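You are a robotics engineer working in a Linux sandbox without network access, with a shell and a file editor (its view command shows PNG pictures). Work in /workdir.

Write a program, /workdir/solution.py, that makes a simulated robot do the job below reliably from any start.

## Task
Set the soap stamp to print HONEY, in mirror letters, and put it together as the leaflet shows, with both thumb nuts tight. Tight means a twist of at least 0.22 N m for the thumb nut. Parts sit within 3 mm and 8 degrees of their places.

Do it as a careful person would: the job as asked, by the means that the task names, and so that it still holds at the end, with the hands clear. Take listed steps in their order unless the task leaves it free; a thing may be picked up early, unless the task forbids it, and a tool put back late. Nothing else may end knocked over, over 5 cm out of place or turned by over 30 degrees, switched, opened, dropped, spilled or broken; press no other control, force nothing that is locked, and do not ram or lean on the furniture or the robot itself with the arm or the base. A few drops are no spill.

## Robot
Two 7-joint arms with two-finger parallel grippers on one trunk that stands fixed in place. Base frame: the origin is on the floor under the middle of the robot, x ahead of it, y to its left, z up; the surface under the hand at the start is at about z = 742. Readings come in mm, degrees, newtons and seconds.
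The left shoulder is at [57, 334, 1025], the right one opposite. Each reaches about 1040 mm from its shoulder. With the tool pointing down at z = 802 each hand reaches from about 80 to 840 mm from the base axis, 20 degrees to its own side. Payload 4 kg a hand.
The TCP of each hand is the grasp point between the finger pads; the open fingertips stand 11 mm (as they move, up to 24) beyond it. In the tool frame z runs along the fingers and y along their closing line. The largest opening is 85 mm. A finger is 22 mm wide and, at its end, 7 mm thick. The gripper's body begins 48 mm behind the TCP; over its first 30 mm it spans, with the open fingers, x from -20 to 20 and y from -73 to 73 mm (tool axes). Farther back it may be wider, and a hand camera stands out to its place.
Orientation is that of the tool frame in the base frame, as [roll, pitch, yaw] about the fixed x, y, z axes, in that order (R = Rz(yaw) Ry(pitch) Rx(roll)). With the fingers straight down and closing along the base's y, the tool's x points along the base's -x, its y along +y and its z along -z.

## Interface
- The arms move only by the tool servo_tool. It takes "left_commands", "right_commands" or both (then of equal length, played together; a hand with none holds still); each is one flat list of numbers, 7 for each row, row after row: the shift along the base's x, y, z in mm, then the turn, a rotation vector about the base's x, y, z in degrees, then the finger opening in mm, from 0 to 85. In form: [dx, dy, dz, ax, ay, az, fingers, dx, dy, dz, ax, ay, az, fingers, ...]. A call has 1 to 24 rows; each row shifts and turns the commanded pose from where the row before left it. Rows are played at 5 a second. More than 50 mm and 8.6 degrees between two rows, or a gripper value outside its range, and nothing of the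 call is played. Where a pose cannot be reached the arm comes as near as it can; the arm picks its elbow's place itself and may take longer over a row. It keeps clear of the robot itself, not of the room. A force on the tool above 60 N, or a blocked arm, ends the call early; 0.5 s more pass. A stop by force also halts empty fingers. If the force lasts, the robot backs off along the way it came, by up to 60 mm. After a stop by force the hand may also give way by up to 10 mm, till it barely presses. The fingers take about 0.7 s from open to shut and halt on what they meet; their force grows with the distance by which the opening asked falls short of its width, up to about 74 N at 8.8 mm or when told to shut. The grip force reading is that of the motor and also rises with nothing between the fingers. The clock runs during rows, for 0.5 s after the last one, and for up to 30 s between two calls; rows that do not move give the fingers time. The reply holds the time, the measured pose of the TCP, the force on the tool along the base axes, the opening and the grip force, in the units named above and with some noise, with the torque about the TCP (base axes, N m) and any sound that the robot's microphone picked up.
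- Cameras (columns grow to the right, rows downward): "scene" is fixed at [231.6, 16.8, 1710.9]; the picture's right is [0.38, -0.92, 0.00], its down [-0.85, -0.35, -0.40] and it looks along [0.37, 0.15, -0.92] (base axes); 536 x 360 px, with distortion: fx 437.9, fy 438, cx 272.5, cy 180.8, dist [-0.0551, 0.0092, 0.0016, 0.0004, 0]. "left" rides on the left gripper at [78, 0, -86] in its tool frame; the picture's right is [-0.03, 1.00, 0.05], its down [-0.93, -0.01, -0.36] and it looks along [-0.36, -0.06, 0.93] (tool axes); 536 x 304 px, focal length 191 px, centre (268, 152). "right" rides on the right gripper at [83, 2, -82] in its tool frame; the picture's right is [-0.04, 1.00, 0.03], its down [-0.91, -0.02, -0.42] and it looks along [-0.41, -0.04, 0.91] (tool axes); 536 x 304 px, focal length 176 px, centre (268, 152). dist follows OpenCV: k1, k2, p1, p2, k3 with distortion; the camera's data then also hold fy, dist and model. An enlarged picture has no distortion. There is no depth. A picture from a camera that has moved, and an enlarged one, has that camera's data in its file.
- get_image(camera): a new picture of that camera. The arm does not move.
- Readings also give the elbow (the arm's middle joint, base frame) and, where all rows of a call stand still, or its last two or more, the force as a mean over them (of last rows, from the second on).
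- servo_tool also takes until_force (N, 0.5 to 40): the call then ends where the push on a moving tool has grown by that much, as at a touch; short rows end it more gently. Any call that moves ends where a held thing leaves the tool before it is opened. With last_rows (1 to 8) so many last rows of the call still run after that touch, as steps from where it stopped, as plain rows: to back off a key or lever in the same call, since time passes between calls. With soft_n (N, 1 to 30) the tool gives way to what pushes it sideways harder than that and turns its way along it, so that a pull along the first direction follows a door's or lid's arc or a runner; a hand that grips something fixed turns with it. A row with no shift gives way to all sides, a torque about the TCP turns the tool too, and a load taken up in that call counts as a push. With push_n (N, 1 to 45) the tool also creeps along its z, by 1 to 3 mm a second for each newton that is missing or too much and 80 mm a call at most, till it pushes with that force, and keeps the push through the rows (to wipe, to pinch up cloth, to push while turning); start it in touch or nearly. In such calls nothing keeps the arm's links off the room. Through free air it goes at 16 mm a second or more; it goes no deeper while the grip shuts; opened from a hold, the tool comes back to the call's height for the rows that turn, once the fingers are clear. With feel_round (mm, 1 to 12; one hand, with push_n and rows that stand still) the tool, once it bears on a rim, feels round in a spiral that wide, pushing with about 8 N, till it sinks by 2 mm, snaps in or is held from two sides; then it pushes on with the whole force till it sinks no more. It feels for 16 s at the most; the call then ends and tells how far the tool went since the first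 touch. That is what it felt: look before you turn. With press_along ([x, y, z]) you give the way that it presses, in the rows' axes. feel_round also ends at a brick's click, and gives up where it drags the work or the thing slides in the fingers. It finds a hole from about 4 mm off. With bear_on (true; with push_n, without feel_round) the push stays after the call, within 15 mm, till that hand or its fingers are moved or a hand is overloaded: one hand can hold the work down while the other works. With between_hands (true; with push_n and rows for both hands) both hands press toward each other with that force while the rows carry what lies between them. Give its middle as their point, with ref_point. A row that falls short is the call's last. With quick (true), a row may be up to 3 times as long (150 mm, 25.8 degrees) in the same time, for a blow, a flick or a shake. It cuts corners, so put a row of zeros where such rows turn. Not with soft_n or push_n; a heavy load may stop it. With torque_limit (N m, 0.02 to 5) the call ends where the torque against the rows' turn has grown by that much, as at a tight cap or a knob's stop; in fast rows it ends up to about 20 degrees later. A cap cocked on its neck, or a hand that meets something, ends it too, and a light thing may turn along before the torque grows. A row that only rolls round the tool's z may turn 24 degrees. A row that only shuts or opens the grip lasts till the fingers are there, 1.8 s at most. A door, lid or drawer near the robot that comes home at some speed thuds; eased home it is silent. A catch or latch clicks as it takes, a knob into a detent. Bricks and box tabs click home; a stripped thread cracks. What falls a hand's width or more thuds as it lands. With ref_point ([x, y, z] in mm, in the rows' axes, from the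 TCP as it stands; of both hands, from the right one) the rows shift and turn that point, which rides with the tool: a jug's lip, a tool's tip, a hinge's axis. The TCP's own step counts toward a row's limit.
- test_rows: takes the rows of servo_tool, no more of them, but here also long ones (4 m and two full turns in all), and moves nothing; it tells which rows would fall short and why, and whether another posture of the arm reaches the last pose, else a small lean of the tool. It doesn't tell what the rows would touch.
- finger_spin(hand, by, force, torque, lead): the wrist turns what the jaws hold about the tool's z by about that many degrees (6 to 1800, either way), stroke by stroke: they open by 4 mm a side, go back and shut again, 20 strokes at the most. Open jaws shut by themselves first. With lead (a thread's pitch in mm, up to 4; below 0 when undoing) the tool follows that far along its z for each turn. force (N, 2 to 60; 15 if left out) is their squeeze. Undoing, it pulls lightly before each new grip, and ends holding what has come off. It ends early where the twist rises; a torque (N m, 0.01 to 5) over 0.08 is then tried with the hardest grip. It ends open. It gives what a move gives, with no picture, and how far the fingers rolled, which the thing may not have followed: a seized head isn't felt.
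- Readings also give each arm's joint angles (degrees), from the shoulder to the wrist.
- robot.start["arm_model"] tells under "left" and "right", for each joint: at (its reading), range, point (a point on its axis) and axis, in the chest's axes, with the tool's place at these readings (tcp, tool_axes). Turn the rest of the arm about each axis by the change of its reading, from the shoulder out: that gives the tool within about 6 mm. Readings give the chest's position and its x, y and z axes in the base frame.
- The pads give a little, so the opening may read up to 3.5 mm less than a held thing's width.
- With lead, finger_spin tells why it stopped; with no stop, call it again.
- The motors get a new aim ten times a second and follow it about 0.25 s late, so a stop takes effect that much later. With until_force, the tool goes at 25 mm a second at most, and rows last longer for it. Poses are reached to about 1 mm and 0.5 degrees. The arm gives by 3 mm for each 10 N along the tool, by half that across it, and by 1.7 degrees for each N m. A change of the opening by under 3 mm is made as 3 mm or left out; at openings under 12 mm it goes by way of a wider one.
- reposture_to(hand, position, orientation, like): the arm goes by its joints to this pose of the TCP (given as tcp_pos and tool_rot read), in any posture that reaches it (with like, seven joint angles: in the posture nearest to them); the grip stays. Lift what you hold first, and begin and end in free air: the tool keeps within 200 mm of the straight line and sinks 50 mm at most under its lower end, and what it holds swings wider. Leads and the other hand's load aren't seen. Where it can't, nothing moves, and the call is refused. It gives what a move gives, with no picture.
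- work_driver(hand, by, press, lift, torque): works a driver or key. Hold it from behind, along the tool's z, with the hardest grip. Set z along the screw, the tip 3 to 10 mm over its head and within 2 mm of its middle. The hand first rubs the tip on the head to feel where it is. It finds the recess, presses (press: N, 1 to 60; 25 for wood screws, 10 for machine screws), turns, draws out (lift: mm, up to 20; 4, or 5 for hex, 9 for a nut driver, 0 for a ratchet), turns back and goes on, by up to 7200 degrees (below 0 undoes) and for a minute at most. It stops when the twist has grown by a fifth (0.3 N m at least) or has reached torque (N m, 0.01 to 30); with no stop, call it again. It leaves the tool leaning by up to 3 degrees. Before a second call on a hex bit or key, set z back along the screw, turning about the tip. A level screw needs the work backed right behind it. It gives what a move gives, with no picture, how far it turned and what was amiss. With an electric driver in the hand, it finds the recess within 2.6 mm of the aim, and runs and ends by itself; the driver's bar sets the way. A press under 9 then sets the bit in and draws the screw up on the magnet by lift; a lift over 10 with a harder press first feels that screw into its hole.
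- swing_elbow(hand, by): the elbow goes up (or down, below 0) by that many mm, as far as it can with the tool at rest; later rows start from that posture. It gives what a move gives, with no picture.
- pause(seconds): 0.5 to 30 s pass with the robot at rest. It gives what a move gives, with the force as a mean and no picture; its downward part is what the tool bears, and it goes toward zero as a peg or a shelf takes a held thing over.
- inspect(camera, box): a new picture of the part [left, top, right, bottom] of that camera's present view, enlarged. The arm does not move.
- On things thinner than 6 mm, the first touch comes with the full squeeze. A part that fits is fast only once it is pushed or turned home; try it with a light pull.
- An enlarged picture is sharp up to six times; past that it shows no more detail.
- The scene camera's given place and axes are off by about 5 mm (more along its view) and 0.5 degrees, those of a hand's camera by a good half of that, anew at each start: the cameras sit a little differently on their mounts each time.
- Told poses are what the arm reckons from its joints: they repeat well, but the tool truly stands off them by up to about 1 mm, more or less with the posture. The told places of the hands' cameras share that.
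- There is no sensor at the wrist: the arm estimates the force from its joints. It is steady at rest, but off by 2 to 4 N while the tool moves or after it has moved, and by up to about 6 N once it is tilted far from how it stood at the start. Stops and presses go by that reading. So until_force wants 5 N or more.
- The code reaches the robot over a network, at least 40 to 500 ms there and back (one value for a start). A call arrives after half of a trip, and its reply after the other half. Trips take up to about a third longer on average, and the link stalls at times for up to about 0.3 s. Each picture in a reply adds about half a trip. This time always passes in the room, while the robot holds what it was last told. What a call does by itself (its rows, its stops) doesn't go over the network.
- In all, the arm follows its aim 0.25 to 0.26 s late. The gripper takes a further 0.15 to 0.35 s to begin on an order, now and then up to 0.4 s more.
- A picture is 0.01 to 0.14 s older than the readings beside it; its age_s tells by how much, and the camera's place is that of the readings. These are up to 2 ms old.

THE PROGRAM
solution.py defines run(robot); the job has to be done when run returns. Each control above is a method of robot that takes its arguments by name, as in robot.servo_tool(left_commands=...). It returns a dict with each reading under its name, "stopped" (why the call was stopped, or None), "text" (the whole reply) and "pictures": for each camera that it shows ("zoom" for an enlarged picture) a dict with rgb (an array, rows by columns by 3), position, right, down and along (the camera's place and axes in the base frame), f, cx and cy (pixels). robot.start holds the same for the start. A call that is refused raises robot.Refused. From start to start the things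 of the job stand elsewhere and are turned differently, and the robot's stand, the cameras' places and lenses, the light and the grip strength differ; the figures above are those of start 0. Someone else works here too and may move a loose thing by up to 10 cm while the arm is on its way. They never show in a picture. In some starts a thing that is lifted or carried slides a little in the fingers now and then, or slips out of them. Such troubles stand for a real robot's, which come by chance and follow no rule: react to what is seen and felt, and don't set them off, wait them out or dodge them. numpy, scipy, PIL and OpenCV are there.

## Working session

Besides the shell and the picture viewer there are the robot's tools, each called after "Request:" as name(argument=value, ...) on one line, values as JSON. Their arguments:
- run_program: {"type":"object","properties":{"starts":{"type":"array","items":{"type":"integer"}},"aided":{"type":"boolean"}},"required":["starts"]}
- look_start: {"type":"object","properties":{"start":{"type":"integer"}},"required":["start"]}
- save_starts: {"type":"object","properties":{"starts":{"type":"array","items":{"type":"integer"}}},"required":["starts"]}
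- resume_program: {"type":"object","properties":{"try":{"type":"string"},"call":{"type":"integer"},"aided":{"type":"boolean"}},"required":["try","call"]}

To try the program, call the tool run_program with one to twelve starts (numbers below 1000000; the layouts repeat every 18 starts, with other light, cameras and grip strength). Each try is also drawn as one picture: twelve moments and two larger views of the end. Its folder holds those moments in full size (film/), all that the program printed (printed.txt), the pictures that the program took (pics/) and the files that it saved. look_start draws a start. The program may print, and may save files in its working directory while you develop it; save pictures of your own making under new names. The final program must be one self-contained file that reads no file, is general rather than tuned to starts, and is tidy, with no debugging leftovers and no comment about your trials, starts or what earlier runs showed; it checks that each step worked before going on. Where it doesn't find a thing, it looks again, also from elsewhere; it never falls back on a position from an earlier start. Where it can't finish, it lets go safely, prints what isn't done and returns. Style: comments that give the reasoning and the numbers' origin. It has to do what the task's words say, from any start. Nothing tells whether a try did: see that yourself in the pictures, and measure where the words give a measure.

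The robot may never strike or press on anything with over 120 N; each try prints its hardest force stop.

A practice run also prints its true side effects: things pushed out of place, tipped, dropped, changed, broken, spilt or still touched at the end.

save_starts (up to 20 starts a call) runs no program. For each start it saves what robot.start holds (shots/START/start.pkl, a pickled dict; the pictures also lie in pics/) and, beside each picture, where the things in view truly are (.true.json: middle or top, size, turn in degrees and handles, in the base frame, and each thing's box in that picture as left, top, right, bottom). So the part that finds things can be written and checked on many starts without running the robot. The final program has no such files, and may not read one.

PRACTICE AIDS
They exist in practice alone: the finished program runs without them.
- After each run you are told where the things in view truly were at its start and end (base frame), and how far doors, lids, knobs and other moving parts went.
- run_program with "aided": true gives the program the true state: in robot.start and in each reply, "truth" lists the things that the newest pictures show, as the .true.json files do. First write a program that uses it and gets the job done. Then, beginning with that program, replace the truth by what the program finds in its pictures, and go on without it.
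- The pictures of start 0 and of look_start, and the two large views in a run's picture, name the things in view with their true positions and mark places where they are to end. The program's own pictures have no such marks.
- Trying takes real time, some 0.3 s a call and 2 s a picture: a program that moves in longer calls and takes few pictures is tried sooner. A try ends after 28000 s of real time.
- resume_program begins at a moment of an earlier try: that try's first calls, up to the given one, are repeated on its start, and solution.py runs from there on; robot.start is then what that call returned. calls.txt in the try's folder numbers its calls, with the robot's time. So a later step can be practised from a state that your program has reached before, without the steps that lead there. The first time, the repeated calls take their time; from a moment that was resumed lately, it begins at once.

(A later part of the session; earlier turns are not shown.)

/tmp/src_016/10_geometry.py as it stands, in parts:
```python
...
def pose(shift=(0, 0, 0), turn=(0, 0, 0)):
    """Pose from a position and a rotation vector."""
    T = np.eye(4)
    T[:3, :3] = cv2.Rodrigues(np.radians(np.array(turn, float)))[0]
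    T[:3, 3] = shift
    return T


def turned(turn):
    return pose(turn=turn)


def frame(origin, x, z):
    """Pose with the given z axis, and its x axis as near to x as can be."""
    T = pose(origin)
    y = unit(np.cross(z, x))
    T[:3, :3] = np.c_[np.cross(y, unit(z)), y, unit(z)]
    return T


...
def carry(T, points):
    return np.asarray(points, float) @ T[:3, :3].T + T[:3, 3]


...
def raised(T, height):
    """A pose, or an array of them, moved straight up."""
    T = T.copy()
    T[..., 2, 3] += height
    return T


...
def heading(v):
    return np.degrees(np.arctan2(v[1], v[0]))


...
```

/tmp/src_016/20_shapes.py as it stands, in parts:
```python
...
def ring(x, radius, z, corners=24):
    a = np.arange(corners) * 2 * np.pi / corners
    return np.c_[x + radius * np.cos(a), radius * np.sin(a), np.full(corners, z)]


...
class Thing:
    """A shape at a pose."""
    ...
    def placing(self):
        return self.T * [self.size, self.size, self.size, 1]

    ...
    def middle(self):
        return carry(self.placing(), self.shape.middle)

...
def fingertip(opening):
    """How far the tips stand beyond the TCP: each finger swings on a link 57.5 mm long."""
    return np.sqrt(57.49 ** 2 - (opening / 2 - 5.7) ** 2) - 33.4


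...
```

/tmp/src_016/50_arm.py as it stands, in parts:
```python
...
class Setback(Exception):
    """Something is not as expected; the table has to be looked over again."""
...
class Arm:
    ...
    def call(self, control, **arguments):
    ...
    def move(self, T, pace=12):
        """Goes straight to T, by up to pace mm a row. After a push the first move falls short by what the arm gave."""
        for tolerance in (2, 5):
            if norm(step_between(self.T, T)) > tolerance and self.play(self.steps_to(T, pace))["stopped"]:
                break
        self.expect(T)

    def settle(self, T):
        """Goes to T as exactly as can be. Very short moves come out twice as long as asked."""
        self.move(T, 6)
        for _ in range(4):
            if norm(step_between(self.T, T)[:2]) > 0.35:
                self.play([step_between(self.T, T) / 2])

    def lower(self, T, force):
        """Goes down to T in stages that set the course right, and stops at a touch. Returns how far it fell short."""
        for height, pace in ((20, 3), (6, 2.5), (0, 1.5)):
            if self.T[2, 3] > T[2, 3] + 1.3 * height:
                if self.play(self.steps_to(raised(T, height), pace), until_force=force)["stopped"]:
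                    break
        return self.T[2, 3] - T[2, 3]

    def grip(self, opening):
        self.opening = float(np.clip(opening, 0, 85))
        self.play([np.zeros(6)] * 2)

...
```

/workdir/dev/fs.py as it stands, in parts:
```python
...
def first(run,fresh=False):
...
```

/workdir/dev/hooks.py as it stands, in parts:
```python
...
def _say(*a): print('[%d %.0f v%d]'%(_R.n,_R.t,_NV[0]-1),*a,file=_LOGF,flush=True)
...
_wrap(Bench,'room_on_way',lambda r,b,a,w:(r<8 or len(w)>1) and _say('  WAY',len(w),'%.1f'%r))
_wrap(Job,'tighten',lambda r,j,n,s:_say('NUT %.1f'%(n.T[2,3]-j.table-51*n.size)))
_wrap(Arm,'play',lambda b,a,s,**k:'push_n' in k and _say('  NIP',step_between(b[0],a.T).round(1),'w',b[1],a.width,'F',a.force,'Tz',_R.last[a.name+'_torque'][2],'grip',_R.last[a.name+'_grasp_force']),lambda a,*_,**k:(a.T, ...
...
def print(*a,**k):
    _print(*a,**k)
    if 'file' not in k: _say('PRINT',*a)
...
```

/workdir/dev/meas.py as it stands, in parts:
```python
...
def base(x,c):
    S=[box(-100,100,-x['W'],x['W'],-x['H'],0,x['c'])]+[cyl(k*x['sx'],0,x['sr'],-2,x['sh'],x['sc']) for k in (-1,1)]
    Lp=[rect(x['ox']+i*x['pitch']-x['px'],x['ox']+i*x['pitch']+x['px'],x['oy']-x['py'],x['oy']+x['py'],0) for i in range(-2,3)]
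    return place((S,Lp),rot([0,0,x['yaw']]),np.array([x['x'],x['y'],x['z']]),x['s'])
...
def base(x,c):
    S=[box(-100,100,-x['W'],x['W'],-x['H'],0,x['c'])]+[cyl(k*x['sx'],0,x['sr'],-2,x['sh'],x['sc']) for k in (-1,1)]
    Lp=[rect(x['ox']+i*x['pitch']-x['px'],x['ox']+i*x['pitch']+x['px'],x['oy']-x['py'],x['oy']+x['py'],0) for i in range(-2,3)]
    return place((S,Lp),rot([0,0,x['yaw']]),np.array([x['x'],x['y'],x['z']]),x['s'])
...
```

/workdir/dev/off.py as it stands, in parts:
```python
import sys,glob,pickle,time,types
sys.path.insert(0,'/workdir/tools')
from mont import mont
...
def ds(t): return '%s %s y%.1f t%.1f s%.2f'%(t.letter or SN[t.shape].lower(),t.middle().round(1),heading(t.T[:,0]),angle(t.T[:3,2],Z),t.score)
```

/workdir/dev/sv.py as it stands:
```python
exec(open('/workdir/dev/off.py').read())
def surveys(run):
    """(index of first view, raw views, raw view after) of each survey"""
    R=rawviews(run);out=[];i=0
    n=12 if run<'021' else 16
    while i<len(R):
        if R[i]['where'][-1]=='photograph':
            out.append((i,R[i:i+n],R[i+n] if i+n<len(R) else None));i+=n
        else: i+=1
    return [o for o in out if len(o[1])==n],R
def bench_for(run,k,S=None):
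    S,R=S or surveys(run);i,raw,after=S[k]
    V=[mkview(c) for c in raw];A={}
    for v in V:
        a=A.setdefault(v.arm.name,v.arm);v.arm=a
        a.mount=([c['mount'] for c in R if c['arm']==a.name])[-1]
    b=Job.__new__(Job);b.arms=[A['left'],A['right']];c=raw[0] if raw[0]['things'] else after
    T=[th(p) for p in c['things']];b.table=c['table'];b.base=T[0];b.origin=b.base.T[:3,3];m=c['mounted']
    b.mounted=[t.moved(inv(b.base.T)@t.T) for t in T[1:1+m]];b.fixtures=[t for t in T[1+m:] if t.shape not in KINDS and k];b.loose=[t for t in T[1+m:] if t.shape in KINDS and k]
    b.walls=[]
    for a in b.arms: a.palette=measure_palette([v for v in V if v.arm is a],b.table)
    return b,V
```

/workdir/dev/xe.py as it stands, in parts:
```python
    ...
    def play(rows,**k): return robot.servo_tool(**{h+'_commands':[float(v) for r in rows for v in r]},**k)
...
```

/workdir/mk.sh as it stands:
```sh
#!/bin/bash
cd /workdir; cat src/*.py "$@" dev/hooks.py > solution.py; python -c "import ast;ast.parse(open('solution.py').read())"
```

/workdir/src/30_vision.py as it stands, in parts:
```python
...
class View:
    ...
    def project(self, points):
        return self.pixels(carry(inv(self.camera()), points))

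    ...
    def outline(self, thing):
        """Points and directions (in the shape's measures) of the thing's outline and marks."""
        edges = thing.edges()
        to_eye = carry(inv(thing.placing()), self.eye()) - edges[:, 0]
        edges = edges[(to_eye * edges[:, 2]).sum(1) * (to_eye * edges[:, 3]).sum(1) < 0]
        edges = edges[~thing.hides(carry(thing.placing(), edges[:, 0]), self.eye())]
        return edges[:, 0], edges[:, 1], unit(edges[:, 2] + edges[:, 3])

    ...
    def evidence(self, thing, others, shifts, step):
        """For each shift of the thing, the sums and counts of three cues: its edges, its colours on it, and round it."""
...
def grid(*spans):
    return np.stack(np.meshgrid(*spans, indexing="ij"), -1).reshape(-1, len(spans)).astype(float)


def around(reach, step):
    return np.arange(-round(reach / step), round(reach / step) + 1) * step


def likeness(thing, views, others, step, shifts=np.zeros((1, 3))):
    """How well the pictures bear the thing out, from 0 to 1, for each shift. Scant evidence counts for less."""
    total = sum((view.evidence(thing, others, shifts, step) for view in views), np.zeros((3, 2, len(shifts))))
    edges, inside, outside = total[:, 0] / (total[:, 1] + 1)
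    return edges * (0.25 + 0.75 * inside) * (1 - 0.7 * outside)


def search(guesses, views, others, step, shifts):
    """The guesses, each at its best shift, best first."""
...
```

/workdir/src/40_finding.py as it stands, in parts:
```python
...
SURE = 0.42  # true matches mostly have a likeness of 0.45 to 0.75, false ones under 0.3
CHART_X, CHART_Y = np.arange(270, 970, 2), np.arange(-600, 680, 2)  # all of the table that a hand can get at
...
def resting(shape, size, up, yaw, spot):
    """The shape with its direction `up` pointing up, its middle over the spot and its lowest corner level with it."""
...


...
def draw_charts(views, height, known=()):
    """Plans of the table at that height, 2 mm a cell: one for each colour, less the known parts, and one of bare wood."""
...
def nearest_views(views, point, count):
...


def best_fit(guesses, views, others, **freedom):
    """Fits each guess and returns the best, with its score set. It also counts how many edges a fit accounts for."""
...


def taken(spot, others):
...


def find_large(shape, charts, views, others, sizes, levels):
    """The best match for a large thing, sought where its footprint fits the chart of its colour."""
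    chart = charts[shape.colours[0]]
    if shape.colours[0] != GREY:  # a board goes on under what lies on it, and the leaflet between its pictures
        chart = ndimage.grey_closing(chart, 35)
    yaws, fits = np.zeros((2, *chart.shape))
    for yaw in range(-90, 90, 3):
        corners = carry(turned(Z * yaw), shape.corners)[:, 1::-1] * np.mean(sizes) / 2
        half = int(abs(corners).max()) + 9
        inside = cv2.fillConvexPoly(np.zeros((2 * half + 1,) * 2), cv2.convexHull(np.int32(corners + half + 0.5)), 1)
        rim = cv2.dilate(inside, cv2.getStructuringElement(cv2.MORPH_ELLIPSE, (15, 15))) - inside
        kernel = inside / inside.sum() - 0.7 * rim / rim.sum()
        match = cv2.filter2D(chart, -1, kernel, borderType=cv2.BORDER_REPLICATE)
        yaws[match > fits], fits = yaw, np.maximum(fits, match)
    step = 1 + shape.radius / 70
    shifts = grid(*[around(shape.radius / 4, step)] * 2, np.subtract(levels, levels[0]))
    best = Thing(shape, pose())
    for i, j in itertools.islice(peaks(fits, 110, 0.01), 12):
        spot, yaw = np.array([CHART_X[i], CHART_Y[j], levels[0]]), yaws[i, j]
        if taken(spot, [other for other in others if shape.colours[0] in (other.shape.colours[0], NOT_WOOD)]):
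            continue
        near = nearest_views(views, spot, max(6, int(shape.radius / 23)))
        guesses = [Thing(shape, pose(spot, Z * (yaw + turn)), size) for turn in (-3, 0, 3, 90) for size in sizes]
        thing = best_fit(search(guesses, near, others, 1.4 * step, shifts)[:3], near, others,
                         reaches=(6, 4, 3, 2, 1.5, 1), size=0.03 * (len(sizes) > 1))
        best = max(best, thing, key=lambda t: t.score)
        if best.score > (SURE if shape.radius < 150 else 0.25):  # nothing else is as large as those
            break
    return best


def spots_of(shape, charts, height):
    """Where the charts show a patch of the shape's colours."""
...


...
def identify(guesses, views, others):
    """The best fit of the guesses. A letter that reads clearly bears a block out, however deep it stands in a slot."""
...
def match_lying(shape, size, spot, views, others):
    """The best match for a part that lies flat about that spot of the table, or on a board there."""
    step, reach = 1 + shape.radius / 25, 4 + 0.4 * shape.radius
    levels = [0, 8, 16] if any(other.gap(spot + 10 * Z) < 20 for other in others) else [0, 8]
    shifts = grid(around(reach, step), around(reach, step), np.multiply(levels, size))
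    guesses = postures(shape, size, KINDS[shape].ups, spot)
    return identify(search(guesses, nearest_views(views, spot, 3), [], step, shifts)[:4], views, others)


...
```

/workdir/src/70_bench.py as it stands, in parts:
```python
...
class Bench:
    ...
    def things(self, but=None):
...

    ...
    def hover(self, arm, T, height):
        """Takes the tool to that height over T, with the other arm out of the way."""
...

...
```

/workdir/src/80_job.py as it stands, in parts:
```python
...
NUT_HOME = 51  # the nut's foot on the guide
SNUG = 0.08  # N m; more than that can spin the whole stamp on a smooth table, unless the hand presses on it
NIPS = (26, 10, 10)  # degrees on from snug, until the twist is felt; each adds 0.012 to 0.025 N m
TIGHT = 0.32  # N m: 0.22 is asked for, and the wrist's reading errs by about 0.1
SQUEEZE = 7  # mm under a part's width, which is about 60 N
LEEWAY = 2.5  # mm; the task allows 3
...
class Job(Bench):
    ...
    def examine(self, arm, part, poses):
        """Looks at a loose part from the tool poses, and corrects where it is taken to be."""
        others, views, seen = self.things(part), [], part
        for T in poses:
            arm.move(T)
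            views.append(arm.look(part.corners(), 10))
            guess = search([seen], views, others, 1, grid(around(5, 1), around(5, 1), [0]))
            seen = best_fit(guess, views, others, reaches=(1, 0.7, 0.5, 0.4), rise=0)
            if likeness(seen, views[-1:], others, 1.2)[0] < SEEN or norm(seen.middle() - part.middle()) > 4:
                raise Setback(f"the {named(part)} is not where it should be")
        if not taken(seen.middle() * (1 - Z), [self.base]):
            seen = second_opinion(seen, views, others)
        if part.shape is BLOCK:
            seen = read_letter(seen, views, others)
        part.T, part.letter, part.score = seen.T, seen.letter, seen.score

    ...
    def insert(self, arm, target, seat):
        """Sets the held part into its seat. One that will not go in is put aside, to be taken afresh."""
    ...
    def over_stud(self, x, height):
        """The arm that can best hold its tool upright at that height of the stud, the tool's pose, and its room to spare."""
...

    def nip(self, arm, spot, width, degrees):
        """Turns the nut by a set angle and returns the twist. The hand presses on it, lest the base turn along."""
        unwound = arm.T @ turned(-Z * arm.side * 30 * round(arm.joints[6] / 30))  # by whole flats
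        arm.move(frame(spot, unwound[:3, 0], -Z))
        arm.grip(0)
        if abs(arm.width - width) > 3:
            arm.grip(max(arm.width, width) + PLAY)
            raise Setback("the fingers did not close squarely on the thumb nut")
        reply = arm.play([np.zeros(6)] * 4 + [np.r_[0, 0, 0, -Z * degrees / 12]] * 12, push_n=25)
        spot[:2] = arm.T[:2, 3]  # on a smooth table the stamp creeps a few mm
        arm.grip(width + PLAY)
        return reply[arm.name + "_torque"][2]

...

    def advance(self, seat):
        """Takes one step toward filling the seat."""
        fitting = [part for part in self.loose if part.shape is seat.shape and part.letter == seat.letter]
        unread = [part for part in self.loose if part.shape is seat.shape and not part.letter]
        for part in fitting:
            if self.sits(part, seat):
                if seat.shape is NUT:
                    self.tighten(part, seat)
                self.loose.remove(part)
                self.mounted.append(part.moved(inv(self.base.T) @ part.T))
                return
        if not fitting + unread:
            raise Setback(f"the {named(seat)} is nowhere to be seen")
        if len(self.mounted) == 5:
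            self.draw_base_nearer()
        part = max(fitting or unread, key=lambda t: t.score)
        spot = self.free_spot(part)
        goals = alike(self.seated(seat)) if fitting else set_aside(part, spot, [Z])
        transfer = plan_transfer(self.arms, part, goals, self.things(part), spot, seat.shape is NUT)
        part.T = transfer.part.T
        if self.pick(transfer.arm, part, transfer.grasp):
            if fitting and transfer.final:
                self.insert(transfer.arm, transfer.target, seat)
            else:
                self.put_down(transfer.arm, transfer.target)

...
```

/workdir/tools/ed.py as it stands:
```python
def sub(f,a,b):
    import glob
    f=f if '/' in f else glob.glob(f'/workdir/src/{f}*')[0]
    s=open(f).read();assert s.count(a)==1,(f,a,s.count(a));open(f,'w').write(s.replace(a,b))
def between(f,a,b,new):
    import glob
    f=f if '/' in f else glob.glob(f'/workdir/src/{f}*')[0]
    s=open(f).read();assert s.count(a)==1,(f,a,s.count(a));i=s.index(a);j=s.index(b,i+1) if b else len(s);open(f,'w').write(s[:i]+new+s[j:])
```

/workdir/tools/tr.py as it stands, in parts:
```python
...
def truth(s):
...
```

```bash
cd /workdir && cat > /tmp/e2.py <<'E'
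import sys
sys.path.insert(0,'/workdir/tools')
from ed import *
sub('80','''SNUG = 0.08  # N m; more than that can spin the whole stamp on a smooth table, unless the hand presses on it
NIPS = (26, 10, 10)  # degrees on from snug, until the twist is felt; each adds 0.012 to 0.025 N m
TIGHT = 0.32  # N m: 0.22 is asked for, and the wrist's reading errs by about 0.1
''','''SNUG = 0.08  # N m; much more than that would spin the whole stamp on a smooth table
NIPS = (27, 5, 4, 4)  # degrees on from snug, until the nut feels tight; a degree adds about 0.018 N m
TIGHT = 0.32  # N m: 0.22 is asked for, and the wrist's reading errs by about 0.1
''')
s=open('/workdir/src/80_job.py').read()
a=s.index('    def nip(self');b=s.index('    def advance(self')
s=s[:a]+'''    def nip(self, arm, T, width, angles):
        """Turns the nut by one angle after another until it feels tight, and tells whether it does."""
        def twist_after(degrees):  # the hand presses on the nut, lest the stamp turn along
            reply = arm.play([np.zeros(6)] * 8 + [np.r_[0, 0, 0, -Z * degrees / 10]] * 10, push_n=25)
            return reply[arm.name + "_torque"][2]

        unwound = arm.T @ turned(-Z * arm.side * 30 * round(arm.joints[6] / 30))  # by whole flats
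        arm.move(frame(T[:3, 3], unwound[:3, 0], -Z))
        arm.grip(0)
        if abs(arm.width - width) > 3:
            arm.grip(max(arm.width, width) + PLAY)
            raise Setback("the fingers did not close squarely on the thumb nut")
        tight = any(twist_after(degrees) > TIGHT for degrees in angles)
        arm.play([np.zeros(6)] * 12, push_n=1)  # eases off, or the open hand would spring down
        arm.grip(width + PLAY)
        return tight

    def tighten(self, nut, seat):
        """Runs the nut down until it is snug, and then nips it up."""
        _, arm, T = self.over_stud(seat.x, NUT_HOME + 9)  # the fingertips stay just over the guide's lip
        width = HOLDS[NUT][0].width * nut.size
        T = raised(T, fingertip(width))
        self.hover(arm, T, 50)
        arm.grip(width + PLAY)
        if arm.lower(T, 8) > 2:
            raise Setback("the fingers met something on their way to the thumb nut")
        if self.wound:  # on a nut that is snug already, the wrist would feel no rise and spin the stamp
            self.nip(arm, T, width, [-80])
        for _ in range(6):  # two turns at a time; the way down is five to eight
            arm.settle(frame(T[:3, 3] + 1.5 * Z, arm.T[:3, 0], -Z))
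            reply = arm.call("finger_spin", hand=arm.name, by=720, force=20, torque=SNUG, lead=1)
            self.wound += reply["fingers rolled"]
            if reply["stopped"]:
                break
        if "torque asked for" not in (reply["stopped"] or "") or self.wound < 3 * 360:
            arm.grip(width + PLAY)
            raise Setback("the thumb nut does not run home")
        if not self.nip(arm, T, width, NIPS):
            raise Setback("the thumb nut does not get tight")
        arm.move(raised(arm.T, 50))

'''+s[b:]
open('/workdir/src/80_job.py','w').write(s)
h=open('/workdir/dev/hooks.py').read()
h=h.replace("_say('NUT %.1f'%(n.T[2,3]-j.table-51*n.size))","_say('NUT',j.wound)")
open('/workdir/dev/hooks.py','w').write(h)
E
python /tmp/e2.py && ./mk.sh; grep -n "PRINT" -B12 -A16 runs/022_start25/log.txt | sed -n 28,62p | cut -c1-200
```

```text
64-    L [546.9 289.2 768.9] y78.5 t0.0 s0.61
65-    spacer [ 541.1 -157.3  759.1] y0.2 t0.0 s0.59
--
151-[886 949 v117]   SITS True [0.  0.2 0. ]
152-[886 949 v117] PLAN right guide [ 613.7 -128.5  762.7] y32.0 t0.0 s0.74 -> guide [647.1 120.3 795.5] y11.8 t0.0 s0.00 w37.4 tilt 15/15 tip [-13.9   0.    7.7] final
153-[894 959 v119]   SEEN guide [ 614.7 -128.3  762.7] y32.0 t0.0 s0.65 d [ 1.   0.2 -0.1]
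154-[902 970 v120]   HOLD w37.3/37.4 off [-0.4  0.   0.9] r-0.2
155-[912 978 v121]   SLIDE [-0.1  0.1] r-0.0
156-[912 978 v121]   SEEK d [ 0.1 -1.1  0.9] 0.81 max 2.9
157-[918 984 v122]   SLIDE [-0.1  0.2] r-0.0
158-[918 984 v122]   BASE d [ 0.1  0.1 -0.2]
159-[923 992 v122]   LOWER 12 short 1.2 [0.2 0.5] F [-3.5  0.2  9. ]
160-[933 1003 v124]   RIVAL guide [647.4 119.9 795.5] y11.1 t0.0 s0.50 -> guide [645.5 120.1 791.5] y12.0 t168.7 s0.69
161-[933 1003 v124]   SEEN guide [645.5 120.1 791.5] y12.0 t168.7 s0.69 d [ -0.2  -0.3 -17.7]
162-[933 1003 v124]   SITS False [-1.8 -0.1 -4. ]
163:[933 1003 v124] PRINT Looking again: the bar guide does not sit right.
164-[1114 1102 v140]   SEEK d [-0.4 -0.1  0.1] 2.42 max 0.6
165-[1114 1102 v140] STOCK table 744.5 size 1.039 wall 650
166-    base [583.7 107.1 775.7] y-168.3 t0.0 s2.42
167-    type_board [596.9 300.3 750.7] y78.1 t0.0 s0.51
168-    fittings_board [ 633.5 -178.9  752.9] y-77.1 t0.0 s0.64
169-    leaflet [908.5 168.6 879.5] y4.5 t0.0 s0.47
170-    guide [ 621.1 -248.8  762.2] y-108.0 t0.0 s0.72
171-    nut [ 455.8 -261.1  751.8] y6.0 t0.0 s0.69
172-    K [555.6 330.1 770.2] y-101.9 t0.0 s0.66
173-    nut [545.6 -98.2 759.7] y11.7 t0.0 s0.60
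174-    guide [647.3 120.2 794.7] y11.9 t0.0 s0.60
175-    L [547.2 289.5 770.5] y78.0 t0.0 s0.55
176-[1114 1102 v140]   SITS True [ 0.4 -0.  -0.8]
177-[1114 1102 v140] PLAN right guide [ 621.1 -248.8  762.2] y-108.0 t0.0 s0.72 -> guide [520.6  94.1 795.5] y-168.3 t0.0 s0.00 w37.4 tilt 0/0 tip [-13.5   0.    6.2] final
178-[1121 1136 v142]   SEEN guide [ 621.5 -248.5  762.2] y-108.0 t0.0 s0.82 d [ 0.5  0.3 -0. ]
179-[1129 1146 v143]   HOLD w37.5/37.4 off [ 0.4 -0.   0.6] r-0.6
--
208-[1265 1515 v159]   SLIDE [-0. -0.] r0.0
209-[1265 1515 v159]   BASE d [ 0.6  0.6 -0.3]
```

```bash
cd /workdir && python - <<'E'
import sys
sys.path.insert(0,'/workdir/tools')
from ed import *
sub('80','taken(seen.middle() * (1 - Z), [self.base])','taken(np.r_[seen.middle()[:2], self.table], [self.base])')
E
./mk.sh; for r in 38 27 25; do echo == $r; grep -m1 "PRINT" -B7 -A22 runs/022_start$r/log.txt | grep -v "spacer\|guide\|nut \|clamp\|board\|leaflet" | cut -c1-190; done
```

```text
== 38
[233 180 v26]   BASE d [-0.3  0.3  0. ]
[236 185 v26]   LOWER 12 short 0.3 [0.3 0. ] F [-0.8  1.8  6.6]
[245 195 v28]   SEEN Y [578.5   9.2 759.8] y-162.7 t0.0 s0.74 d [-0.5 -0.2 -0.1]
[245 195 v28]   SITS True [-0.2 -0.2  0. ]
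[245 195 v28]   SITS True [-0.2 -0.2  0. ]
[245 195 v28] PLAN left E [585.8 322.3 750.5] y-97.0 t0.0 s0.43 -> E [565.2   5.1 759.8] y-162.8 t0.0 s0.00 w15.1 tilt 0/0 tip [ 4.7  0.  20.9] final
[252 204 v30]   SEEN E [585.  321.2 750.5] y-104.0 t0.0 s0.41 d [-0.8 -1.2 -7. ]
[258 214 v30] PRINT Looking again: the fingers did not close squarely on the letter block E.
[440 299 v46]   SEEK d [ 0.3 -0.5  0.1] 1.30 max 0.7
[440 299 v46] STOCK table 731.8 size 0.941 wall 596
    base [552.1   0.5 760. ] y-162.7 t0.0 s1.30
    E [585.4 323.  755.6] y-102.6 t0.0 s0.68
    O [738.9 260.1 747.6] y112.8 t0.0 s0.67
    N [703.1 145.8 747.3] y46.0 t0.0 s0.67
    K [578.9 285.8 755.4] y-100.1 t0.0 s0.66
    H [659.7 156.1 747.3] y-2.9 t0.0 s0.63
    L [572.5 248.6 755.2] y79.9 t0.0 s0.62
[440 299 v46] PLAN left E [585.4 323.  755.6] y-102.6 t0.0 s0.68 -> E [565.5   4.7 759.8] y-162.7 t0.0 s0.00 w15.1 tilt 0/0 tip [ 4.7  0.  20.9] final
[447 321 v48]   SEEN E [585.3 323.3 755.6] y-103.1 t0.0 s0.52 d [-0.1  0.3 -0.6]
[454 331 v49]   HOLD w15.1/15.1 off [-0.7 -0.1 -0.2] r0.8
== 27
[481 636 v69]   reply servo_tool {'until_force': 6} stopped in row 5 (left hand): force | 
[481 636 v69]   LOWER 6 short 0.1 [0.2 0. ] F [ 0.5 -0.4  0. ]
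[489 646 v71]   SEEN block [417.9 -13.8 751.3] y38.3 t90.0 s0.65 d [-0.3  0.2 -0.2]
[489 646 v71] PLAN right block [417.9 -13.8 751.3] y38.3 t90.0 s0.65 -> block [418.  -14.  762.3] y-60.0 t0.0 s0.65 w23.0 tilt 30/60 tip [ 0.9  0.  17.3] final
[497 663 v73]   SEEN H [417.1 -12.3 751.3] y38.0 t90.0 s0.62 d [-0.8  1.6 -0.3]
[497 663 v73] PLAN right H [417.1 -12.3 751.3] y38.0 t90.0 s0.62 -> H [548.2  54.  775.2] y-174.2 t0.0 s0.00 w23.0 tilt 45/45 tip [ 0.7  0.  17.5] final
[504 672 v75]   LOW examine H [0.]
[504 672 v75] PRINT Looking again: the letter block H is not where it should be.
[686 798 v91]   SEEK d [0.7 0.3 0. ] 2.74 max 0.8
[686 798 v91] STOCK table 744.0 size 1.047 wall 684
    base [580.2  57.4 775.4] y-174.2 t0.0 s2.74
    L [572.1 305.6 769.5] y100.8 t0.0 s0.76
    K [564.2 346.7 770. ] y-78.0 t0.0 s0.74
    block [420.8  43.4 750.2] y123.3 t90.0 s0.44
[686 798 v91] PLAN right block [420.8  43.4 750.2] y123.3 t90.0 s0.44 -> block [406.  -38.  762.3] y-60.0 t0.0 s0.44 w23.0 tilt 30/60 tip [ 0.9  0.  17.3] final
[693 831 v93]   SEEN H [419.7  42.8 750.2] y122.9 t90.0 s0.58 d [-1.3 -0.6 -0.4]
[693 831 v93] PLAN left H [419.7  42.8 750.2] y122.9 t90.0 s0.58 -> H [549.   54.3 775.2] y-174.2 t0.0 s0.00 w16.8 tilt 60/30 tip [ 3.5  0.  25. ] final
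[701 854 v95]   SEEN H [420.2  43.8 750.2] y123.3 t90.0 s0.54 d [0.6 1.  0.4]
[708 866 v96]   HOLD w16.7/16.8 off [-0.   0.  -0.1] r0.1
[710 870 v96]   WAY 1 5.4
== 25
[303 298 v38] PLAN left E [736.4 322.4 749.4] y-124.2 t90.0 s0.57 -> E [408.   70.  751.8] y0.0 t90.0 s0.57 w22.9 tilt 0/0 tip [ 3.1  0.  16.6] 
[310 306 v40]   SEEN E [736.3 322.5 749.4] y-124.3 t90.0 s0.53 d [-0.1  0.1 -0. ]
[317 316 v41]   HOLD w22.7/22.9 off [-0.9  0.   0.9] r1.1
[327 334 v42]   LOWER 6 short -2.2 [ 0.6 -0.6] F [0.6 0.7 3.7]
[335 343 v44]   SEEN E [408.5  68.8 751.8] y-60.2 t90.0 s0.51 d [-0.1 -0.5 -0.2]
[335 343 v44] PLAN right E [408.5  68.8 751.8] y-60.2 t90.0 s0.51 -> E [408.   70.  762.7] y120.0 t0.0 s0.51 w22.9 tilt 30/60 tip [-0.9  0.  17.1] 
[343 357 v46]   LOW examine E [0.]
[343 357 v46] PRINT Looking again: the letter block E is not where it should be.
[525 459 v62]   SEEK d [-0.4 -0.1 -0.1] 1.30 max 0.5
[525 459 v62] STOCK table 744.5 size 1.039 wall 649
    base [583.5 107.  775.7] y-168.3 t0.0 s1.30
    O [446.   -4.8 751. ] y-136.3 t90.0 s0.67
    K [555.4 330.  769.2] y-102.0 t0.0 s0.67
    N [564.3 199.  761.9] y1.0 t0.0 s0.64
    L [546.9 289.2 768.9] y78.5 t0.0 s0.61
    H [637.9 291.2 768.1] y78.1 t0.0 s0.58
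    E [430.3 118.2 750.9] y41.6 t90.0 s0.67
[525 459 v62] PLAN left E [430.3 118.2 750.9] y41.6 t90.0 s0.67 -> E [386.   56.  762.7] y-120.0 t0.0 s0.67 w22.9 tilt 30/60 tip [-0.9  0.  17.1] 
[532 488 v64]   SEEN E [430.5 118.4 750.9] y41.8 t90.0 s0.53 d [0.1 0.2 0.2]
[539 500 v65]   HOLD w22.7/22.9 off [ 0.8  0.1 -0. ] r0.9
```

```bash
cd /workdir && cat dev/r1.py dev/fs.py dev/w5.py; python dev/r1.py runs/022_* 2>&1 | cut -c1-220
```

```text
# replays first surveys from scratch and compares with the truth
exec(open('/workdir/dev/off.py').read())
import resource
nl=[0];_ml=match_leaning
def match_leaning(*a): nl[0]+=1;return _ml(*a)
bs=[0];_c=Bench.calibrate
def _cal(s,b,*a): bs[0]=b.score;return _c(s,b,*a)
Bench.calibrate=_cal
for run in sys.argv[1:]:
    s=int(run.split('start')[1]);f=open(f'/workdir/runs/{run}/views.pkl','rb');n=6 if run<'021' else 8;STATIONS.update(left=[(0,0,0)]*n,right=[(0,0,0)]*n);R=[pickle.load(f) for i in range(6+2*n)]
    j=Job(types.SimpleNamespace(start=pickle.load(open(f'/workdir/shots/{s}/start.pkl','rb'))))
    def nxt(arm,*a):
        c=R.pop(0);assert c['arm']==arm.name;arm.T=c['T'];arm.width=c['width']
        return View(arm,np.float32(cv2.imdecode(c['rgb'],1)[...,::-1]),c['focal'],c['centre'])
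    Arm.look=Arm.picture=nxt;Arm.grip=Arm.rest=Bench.fly=Bench.park=lambda *a:None
    t0=time.process_time();nl[0]=0
    try: j.survey((0,0),SEATS[0])
    except Setback as e: print(run,e,j.arms[0].wall,j.table,[ds(t) for t in [j.base]+j.fixtures]);continue
    o=[];T=truth(s)
    for t in j.loose:
        c=[u for u in T if SH.get(u['name'].split()[-1]) is t.shape]
        u=min(c,key=lambda u:norm(u['centre']-t.middle())) if c else dict(centre=0,tilt=0,name='? ? ?');d=norm(u['centre']-t.middle());tilt=angle(t.T[:3,2],Z)
        if t.shape is SPACER: tilt=min(tilt,180-tilt)
        if d>2.5 or abs(tilt-u['tilt'])>8 or t.score<SURE or t.letter and t.letter!=u['name'].split()[2].upper(): o.append('%s d%.1f t%.0f/%.0f s%.2f'%(t.letter or SN[t.shape],d,tilt,u['tilt'],t.score))
    print(run,'%.0fs'%(time.process_time()-t0),'mem %.0f'%(resource.getrusage(0).ru_maxrss/1024),'lean',nl[0],'n',len(j.loose),'fix',' '.join('%.2f'%t.score for t in j.fixtures),j.fixtures[2].middle().round(),'%.0f'%heading(j.fixtures[2].T[:,0]),'b%.2f'%bs[0],'; '.join(o),flush=True)
    del j
# first survey, calibrated, with fixtures (cached)
exec(open('/workdir/dev/off.py').read())
import os
def first(run,fresh=False):
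    global find_parts
    s=int(run.split('start')[1]);f=open(f'/workdir/runs/{run}/views.pkl','rb');n=6 if run<'021' else 8;STATIONS.update(left=[(0,0,0)]*n,right=[(0,0,0)]*n);R=[pickle.load(f) for i in range(6+2*n)]
    j=Job(types.SimpleNamespace(start=pickle.load(open(f'/workdir/runs/{run}/rec.pkl','rb'))[0]));V=[]
    def nxt(arm,*a):
        c=R.pop(0);assert c['arm']==arm.name;arm.T=c['T'];arm.width=c['width']
        V.append(View(arm,np.float32(cv2.imdecode(c['rgb'],1)[...,::-1]),c['focal'],c['centre']));return V[-1]
    cache=f'/workdir/runs/{run}/first.pkl'
    if os.path.exists(cache) and not fresh:
        M,j.table,T=pickle.load(open(cache,'rb'));j.base,*j.fixtures=[th(p) for p in T];del R[:6]
        for a,m in zip(j.arms,M):
            a.mount,a.palette=m
            for i in range(6): nxt(a)
    else:
        Arm.look=Arm.picture=nxt;Arm.grip=Arm.rest=Bench.fly=Bench.park=lambda *a:None
        keep=find_parts;find_parts=lambda *a:[]
        try: j.survey((0,0),SEATS[0])
        except Setback as e: print(e)
        find_parts=keep
        pickle.dump(([(a.mount,a.palette) for a in j.arms],j.table,[(SN[t.shape],t.T,t.size,t.letter,t.score) for t in j.things()]),open(cache,'wb'))
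    return j,V[-12:],true_things(truth(s))
exec(open('/workdir/dev/sv.py').read())
import resource
_ml=match_leaning
def match_leaning(*a):
    t=time.time();r=_ml(*a);print('   leaning',a[2],ds(r),'%.0fs'%(time.time()-t));return r
for a in sys.argv[1:]:
    run,k=a.split(':');b,V=bench_for(run,int(k));t=time.time();b0=b.base
    b.arms[0].wall=0
    b.take_stock(V,[],SEATS[len(b.mounted)])
    print(a,'%.0fs'%(time.time()-t),'mem %.0f'%(resource.getrusage(0).ru_maxrss/1024),'base d',step_between(b0.T,b.base.T)[[0,1,5]])
    for t in b.fixtures+b.loose: print('  ',ds(t))
    del V,b
Traceback (most recent call last):
  File "/workdir/dev/r1.py", line 10, in <module>
    s=int(run.split('start')[1]);f=open(f'/workdir/runs/{run}/views.pkl','rb');n=6 if run<'021' else 8;STATIONS.update(left=[(0,0,0)]*n,right=[(0,0,0)]*n);R=[pickle.load(f) for i in range(6+2*n)]
                                   ~~~~^^^^^^^^^^^^^^^^^^^^^^^^^^^^^^^^^^^^^^^
FileNotFoundError: [Errno 2] No such file or directory: '/workdir/runs/runs/022_start21/views.pkl'
```

```bash
cd /workdir && sed -i 's/for i in range(6): nxt(a)/for i in range(n): nxt(a)/; s/V\[-12:\]/V[-2*n:]/' dev/fs.py && (python dev/r1.py 022_start21 022_start25 022_start27 > /tmp/a.txt 2>&1 & python dev/r1.py 022_start31 022_start35 022_start38 > /tmp/b.txt 2>&1; wait; cat /tmp/a.txt /tmp/b.txt | cut -c1-220)
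```

```text
022_start21 66s mem 447 lean 0 n 14 fix 0.49 0.39 0.17 [915.  19. 858.] 6 b0.42 
022_start25 54s mem 447 lean 0 n 14 fix 0.49 0.49 0.45 [908. 169. 880.] 4 b0.49 
022_start27 172s mem 454 lean 10 n 14 fix 0.56 0.37 0.36 [871. 189. 879.] 3 b0.50 BLOCK d1.4 t90/90 s0.42
022_start31 127s mem 447 lean 0 n 14 fix 0.54 0.41 0.23 [964. -91. 868.] -16 b0.47 
022_start35 106s mem 448 lean 0 n 14 fix 0.49 0.35 0.22 [946. 276. 870.] 4 b0.57 
022_start38 41s mem 449 lean 0 n 14 fix 0.48 0.40 0.46 [899.  34. 872.] 3 b0.54 
```

```bash
cd /workdir && grep -h "leaflet" runs/022_start21/log.txt runs/020_start21/log.txt runs/022_start35/log.txt; cat > dev/lf.py <<'E'
exec(open('/workdir/dev/fs.py').read())
run=sys.argv[1]
j,V,T=first(run)
print([ (u['name'],u['centre'],u['yaw'],u.get('size')) for u in truth(int(run.split('start')[1])) if 'leaf' in u['name']])
L=j.fixtures[2];print(ds(L),L.size)
near=nearest_views(V,L.T[:3,3],12)
for v in near:
    e=v.evidence(L,[],np.zeros((1,3)),1+L.shape.radius/150)[...,0]
    print(v.eye().round(),(e[:,0]/(e[:,1]+1)).round(2),e[:,1].round())
ims=[]
for v in near[:6]:
    im=np.clip(np.exp(v.image/GRADES)-20,0,255).astype(np.uint8).copy()
    for p in v.project(carry(L.placing(),v.outline(L)[0])):
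        if abs(p).max()<5000: cv2.circle(im,(int(p[0]),int(p[1])),4,(255,0,255),-1)
    ims.append(cv2.resize(im,None,fx=.33,fy=.33,interpolation=cv2.INTER_AREA))
cv2.imwrite('/workdir/dev/o.png',np.vstack([np.hstack(ims[:3]),np.hstack(ims[3:])])[...,::-1])
E
python dev/lf.py 022_start21
```

```text
    leaflet [915.2  18.7 857.4] y6.1 t0.0 s0.17
    leaflet [901.7  97.9 861.1] y7.6 t0.0 s0.34
    leaflet [912.9  80.5 870.8] y7.6 t0.0 s0.29
    leaflet [921.8  66.3 882. ] y7.5 t0.0 s0.27
    leaflet [938.7 258.5 858.9] y4.1 t0.0 s0.22
    leaflet [938.4 257.2 858.2] y4.1 t0.0 s0.17
[]
leaflet [915.2  18.7 857.5] y6.1 t0.0 s0.17 0.8710280320658645
[ 694. -126. 1051.] [0.51 0.86 0.22] [ 88. 381.  30.]
[ 689.  186. 1053.] [0.27 0.88 0.45] [ 96. 410.  32.]
[ 695. -241. 1050.] [0.54 0.75 0.12] [ 81. 277.  24.]
[ 688.  300. 1053.] [0.13 0.71 0.43] [ 86. 269.  22.]
[ 510.  171. 1055.] [0.31 0.54 0.33] [ 71. 181.  23.]
[ 510.  291. 1055.] [0.21 0.46 0.44] [ 60. 164.  17.]
[ 515. -151. 1052.] [0.11 0.03 0.28] [ 34. 100.  13.]
[ 509.  417. 1075.] [0. 0. 0.] [ 28. 102.   9.]
[ 685.  416. 1072.] [0. 0. 0.] [ 28. 102.   8.]
[ 688.  415. 1053.] [0.05 0.29 0.34] [ 54. 137.  13.]
[ 510.  411. 1055.] [0.   0.21 0.31] [ 49. 125.  12.]
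[ 515. -501. 1052.] [0. 0. 0.] [28. 98.  9.]
```

View /workdir/dev/o.png

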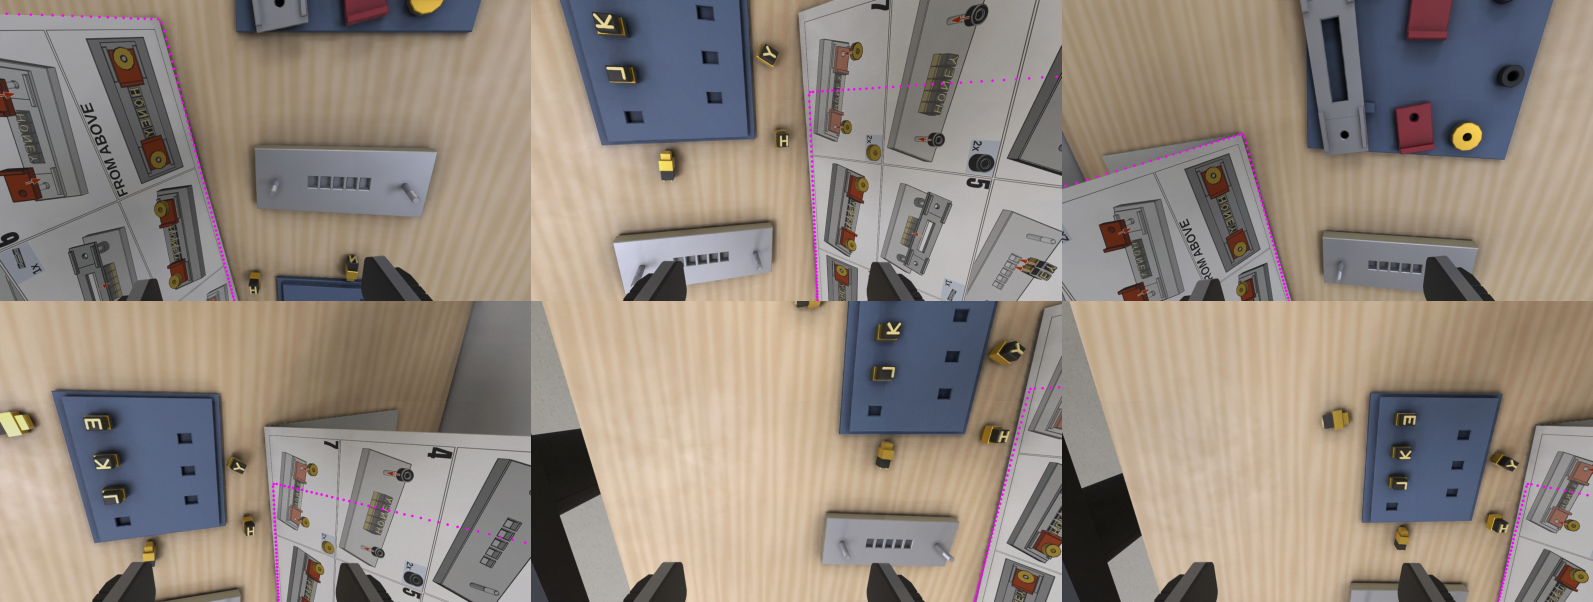

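```bash
cd /workdir && cat > dev/lf2.py <<'E'
exec(open('/workdir/dev/fs.py').read())
for run in sys.argv[1:]:
    j,V,T=first(run,fresh=run<'021' and False)
    if len(j.fixtures)<3: print(run,'none');continue
    L=[f for f in j.fixtures if f.shape is LEAFLET][0];others=[t for t in j.things() if t is not L]
    near=nearest_views(V,L.T[:3,3],11);step=1+L.shape.radius/70
    shifts=grid(*[around(L.shape.radius/4,step)]*2,[0]);t0=time.time()
    G=[Thing(LEAFLET,L.T,s) for s in 1+around(.125,.025)]
    sc=[likeness(g,near,others,1.4*step,shifts).max() for g in G]
    M=best_fit(search(G,near,others,1.4*step,shifts)[:3],near,others,reaches=(6,4,3,2,1.5,1),size=.03)
    print(run,'kit %.2f'%j.base.size,L.T[:3,3].round(),'%.2f s%.2f'%(L.size,L.score),'->',M.T[:3,3].round(),'%.2f s%.2f'%(M.size,M.score),np.round(sc,2),'%.0fs'%(time.time()-t0),flush=True)
E
(python dev/lf2.py 022_start21 022_start25 022_start27 > /tmp/a.txt 2>&1 & python dev/lf2.py 022_start31 022_start35 022_start38 > /tmp/b.txt 2>&1; wait; cat /tmp/a.txt /tmp/b.txt | cut -c1-220)
```

```text
022_start21 kit 0.93 [826.   9. 740.] 0.87 s0.17 -> [815.  68. 742.] 0.96 s0.34 [0.24 0.24 0.25 0.25 0.25 0.23 0.24 0.25 0.23 0.21 0.21] 2s
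022_start25 kit 1.04 [807. 161. 745.] 1.00 s0.45 -> [807. 161. 745.] 1.00 s0.45 [0.36 0.37 0.37 0.38 0.38 0.42 0.38 0.35 0.34 0.32 0.31] 1s
022_start27 kit 1.05 [770. 184. 746.] 0.99 s0.36 -> [770. 184. 746.] 0.99 s0.36 [0.28 0.28 0.25 0.25 0.25 0.25 0.23 0.21 0.22 0.21 0.21] 1s
022_start31 kit 1.02 [872. -65. 741.] 0.93 s0.23 -> [872. -65. 742.] 0.93 s0.23 [0.2  0.21 0.2  0.2  0.19 0.18 0.18 0.18 0.17 0.17 0.17] 1s
022_start35 kit 1.05 [843. 269. 733.] 1.01 s0.22 -> [843. 269. 733.] 1.01 s0.22 [0.2  0.19 0.18 0.2  0.2  0.21 0.18 0.18 0.17 0.17 0.17] 1s
022_start38 kit 0.94 [793.  29. 733.] 1.03 s0.46 -> [793.  29. 733.] 1.03 s0.46 [0.38 0.38 0.38 0.38 0.38 0.42 0.44 0.41 0.39 0.37 0.37] 1s
```

```bash
cd /workdir && cat > /tmp/e3.py <<'E'
import sys
sys.path.insert(0,'/workdir/tools')
from ed import *
sub('40','''    """The best match for a large thing, sought where its footprint fits the chart of its colour."""
    chart = charts''','''    """The best match for a large thing, sought where its footprint fits the chart of its colour."""
    def match_about(x, y, turns):
        spot = np.array([x, y, levels[0]])
        near = nearest_views(views, spot, max(6, int(shape.radius / 23)))
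        guesses = [Thing(shape, pose(spot, Z * turn), size) for turn in turns for size in sizes]
        return best_fit(search(guesses, near, others, 1.4 * step, shifts)[:3], near, others,
                        reaches=(6, 4, 3, 2, 1.5, 1), size=0.03 * (len(sizes) > 1))

    chart = charts''')
s=open('/workdir/src/40_finding.py').read()
a=s.index('        spot, yaw = np.array([CHART_X[i]');b=s.index('        if best.score > (SURE if')
s=s[:a]+'''        akin = [other for other in others if shape.colours[0] in (other.shape.colours[0], NOT_WOOD)]
        if taken(np.array([CHART_X[i], CHART_Y[j], levels[0]]), akin):
            continue
        rough = match_about(CHART_X[i], CHART_Y[j], yaws[i, j] + [-3, 0, 3, 90])
        again = match_about(*rough.T[:2, 3], [heading(rough.T[:, 0])])  # at the exact turn, the size shows better
        best = max(best, rough, again, key=lambda thing: thing.score)
'''+s[b:]
open('/workdir/src/40_finding.py','w').write(s)
sub('40','''    levels = [0, 8, 16] if any(other.gap(spot + 10 * Z) < 20 for other in others) else [0, 8]
''','''    levels = [0, 8, 16] if any(other.gap(spot + 10 * Z) < 20 for other in others) else [0, 8]
    if all(taken(point, others) for point in spot + ring(0, reach, 0, 4)):
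        levels.remove(0)
''')
E
python /tmp/e3.py && ./mk.sh && head -12 dev/off.py && (python dev/r1.py 022_start21 022_start25 022_start27 020_start36 > /tmp/a.txt 2>&1 & python dev/r1.py 022_start31 022_start35 022_start38 020_start37 > /tmp/b.txt 2>&1; wait; cat /tmp/a.txt /tmp/b.txt | cut -c1-220)
```

```text
import sys,glob,pickle,time,types
sys.path.insert(0,'/workdir/tools')
from mont import mont
from tr import truth
for f in sorted(glob.glob('/workdir/src/*.py')): exec(compile(open(f).read(),f,'exec'))
np.set_printoptions(precision=2,suppress=True,linewidth=170)
def load(d):
    s=int(d.split('start')[1]);st=pickle.load(open(f'/workdir/shots/{s}/start.pkl','rb'));A={};V=[]
    for h in ('left','right'):
        p=st['pictures'][h];T=pose(st[h+'_tcp_pos']);T[:3,:3]=Rotation.from_euler('xyz',st[h+'_tool_rot'],degrees=True).as_matrix()
        A[h]=types.SimpleNamespace(name=h,mount=inv(T)@frame(p['position'],p['right'],p['along']))
    for c in pickle.load(open(d+'/log.pkl','rb')):
022_start21 57s mem 447 lean 0 n 14 fix 0.49 0.39 0.34 [925.  61. 885.] 7 b0.42 
022_start25 58s mem 447 lean 0 n 14 fix 0.49 0.49 0.45 [908. 169. 880.] 4 b0.49 
022_start27 189s mem 452 lean 10 n 14 fix 0.56 0.37 0.36 [871. 189. 879.] 3 b0.50 BLOCK d1.4 t90/90 s0.42
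020_start36 218s mem 452 lean 12 n 14 fix 0.40 0.37 0.39 [844. 176. 868.] -12 b0.49 E d13.8 t6/0 s0.41
022_start31 144s mem 446 lean 0 n 14 fix 0.54 0.41 0.23 [964. -91. 868.] -16 b0.47 
022_start35 117s mem 446 lean 0 n 14 fix 0.49 0.35 0.22 [946. 276. 870.] 4 b0.57 
022_start38 47s mem 451 lean 0 n 14 fix 0.49 0.40 0.46 [899.  34. 872.] 3 b0.54 
020_start37 87s mem 451 lean 1 n 14 fix 0.40 0.37 0.33 [900.  29. 876.] -3 b0.50 
```

```bash
cd /workdir && cat > dev/e36.py <<'E'
exec(open('/workdir/dev/fs.py').read())
run=sys.argv[1];let=sys.argv[2]
j,V,T=first(run)
u=[u for u in truth(int(run.split('start')[1])) if 'letter '+let in u['name']][0];c=np.array(u['centre']);print(c,u['yaw'],j.table)
fixed=j.things()
charts=draw_charts(V,j.table+16,[f for f in fixed if f.shape is LEAFLET])[0]
for s in spots_of(BLOCK,charts,j.table):
    if norm((s-c)[:2])<40:
        m=match_lying(BLOCK,j.base.size,s,V,fixed);print('spot',s,(s-c)[:2].round(),ds(m),[v.eye()[:2].round() for v in nearest_views(V,s,4)])
g=resting(BLOCK,j.base.size,Z,u['yaw'],np.r_[c[:2],j.table+8*j.base.size]);print('true',ds(identify([g],V,fixed)))
ims=[]
for v in nearest_views(V,c,4):
    im=np.clip(np.exp(v.image/GRADES)-20,0,255).astype(np.uint8).copy();im=cv2.resize(im,None,fx=2,fy=2)
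    for t,col in((g,(0,255,0)),(m,(255,0,255))):
        for p in v.project(carry(t.placing(),v.outline(t)[0])): cv2.circle(im,(int(2*p[0]+.5),int(2*p[1]+.5)),1,col,-1)
    p=(2*v.project(c)).astype(int);im=np.pad(im,((170,170),(170,170),(0,0)));ims.append(im[p[1]:p[1]+340,p[0]:p[0]+340])
cv2.imwrite('/workdir/dev/o.png',np.hstack([i for i in ims if i.shape[:2]==(340,340)])[...,::-1])
E
python dev/e36.py 022_start38 e; python dev/e36.py 020_start36 e
```

```text
[586. 323. 756.] -103.0 731.8178511841804
spot [586.   322.   731.82] [ 0. -1.] E [585.3 322.6 754.6] y-102.9 t0.0 s0.56 [array([509., 290.]), array([687., 300.]), array([509., 410.]), array([687., 415.])]
spot [582.   284.   731.82] [ -4. -39.] K [579.  285.5 755.1] y-100.7 t0.0 s0.51 [array([509., 290.]), array([687., 300.]), array([509., 410.]), array([687., 415.])]
true E [585.4 322.6 754.9] y-102.7 t0.0 s0.61
[508. 254. 759.] 68.0 742.1160794083381
spot [510.   258.   742.12] [2. 4.] E [508.2 255.1 759.9] y68.7 t0.0 s0.41 [array([519., 354.]), array([708., 294.]), array([695., 392.]), array([500., 384.])]
spot [542.   240.   742.12] [ 34. -14.] block [553.2 252.4 757.7] y-125.8 t90.0 s0.16 [array([519., 354.]), array([708., 294.]), array([505., -98.]), array([500., 384.])]
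true block [507.4 253.5 769.1] y68.6 t0.0 s0.06
```

```bash
cd /workdir && cat src/*.py > /tmp/f.py && awk 'length>120{print FILENAME":"FNR": "length": "$0}' src/*.py; python - <<'E'
import ast,collections,re
s=open('/tmp/f.py').read();t=ast.parse(s)
names=collections.Counter(re.findall(r'[A-Za-z_]\w*',s))
for n in ast.walk(t):
    if isinstance(n,(ast.FunctionDef,ast.ClassDef)) and names[n.name]<2: print('unused def',n.name)
    if isinstance(n,ast.Name) and isinstance(n.ctx,ast.Store) and names[n.id]<2: print('unused var',n.id)
    if isinstance(n,ast.FunctionDef):
        used={m.id for m in ast.walk(n) if isinstance(m,ast.Name) and isinstance(m.ctx,ast.Load)}
        for a in n.args.args:
            if a.arg not in used and a.arg!='self': print('unused arg',n.name,a.arg)
        for m in ast.walk(n):
            if isinstance(m,ast.Name) and isinstance(m.ctx,ast.Store) and m.id not in used and m.id!='_': print('unused local',n.name,m.id)
st={n.attr for n in ast.walk(t) if isinstance(n,ast.Attribute) and isinstance(n.ctx,ast.Store)}
ld={n.attr for n in ast.walk(t) if isinstance(n,ast.Attribute) and isinstance(n.ctx,ast.Load)}
print('attrs never read',st-ld)
E
```

```text
src/30_vision.py:50: 123:     grey = ramp((wood_warmth - warmth) / max(wood_warmth - blue_warmth - 0.35, 0.15), 0.33, 0.6) * (1 - blue) * (1 - black)
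src/30_vision.py:128: 121:         """For each shift of the thing, the sums and counts of three cues: its edges, its colours on it, and round it."""
src/30_vision.py:144: 125:         for spots, layer in ((points, slants), (skin[facing], thing.shape.colours[facing]), (halo, thing.shape.colours[:1])):
src/40_finding.py:79: 122:     """Plans of the table at that height, 2 mm a cell: one for each colour, less the known parts, and one of bare wood."""
src/50_arm.py:170: 121:         return View(self, join_tiles([[t["rgb"] for t in row] for row in tiles]), first["f"], (first["cx"], first["cy"]))
src/60_planning.py:35: 121:     parts = [(pad, 0.4) for pad in fingers(PAD, pose(), opening)] + [(k, 1.5) for k in fingers(KNUCKLE, pose(), opening)]
src/80_job.py:143: 125:         """The arm that can best hold its tool upright at that height of the stud, the tool's pose, and its room to spare."""
src/80_job.py:152: 122:         """A nut is turned with the tool upright. If a stud is too far out for that, the base is drawn in by the other."""
unused def wrap
attrs never read {'force'}
```

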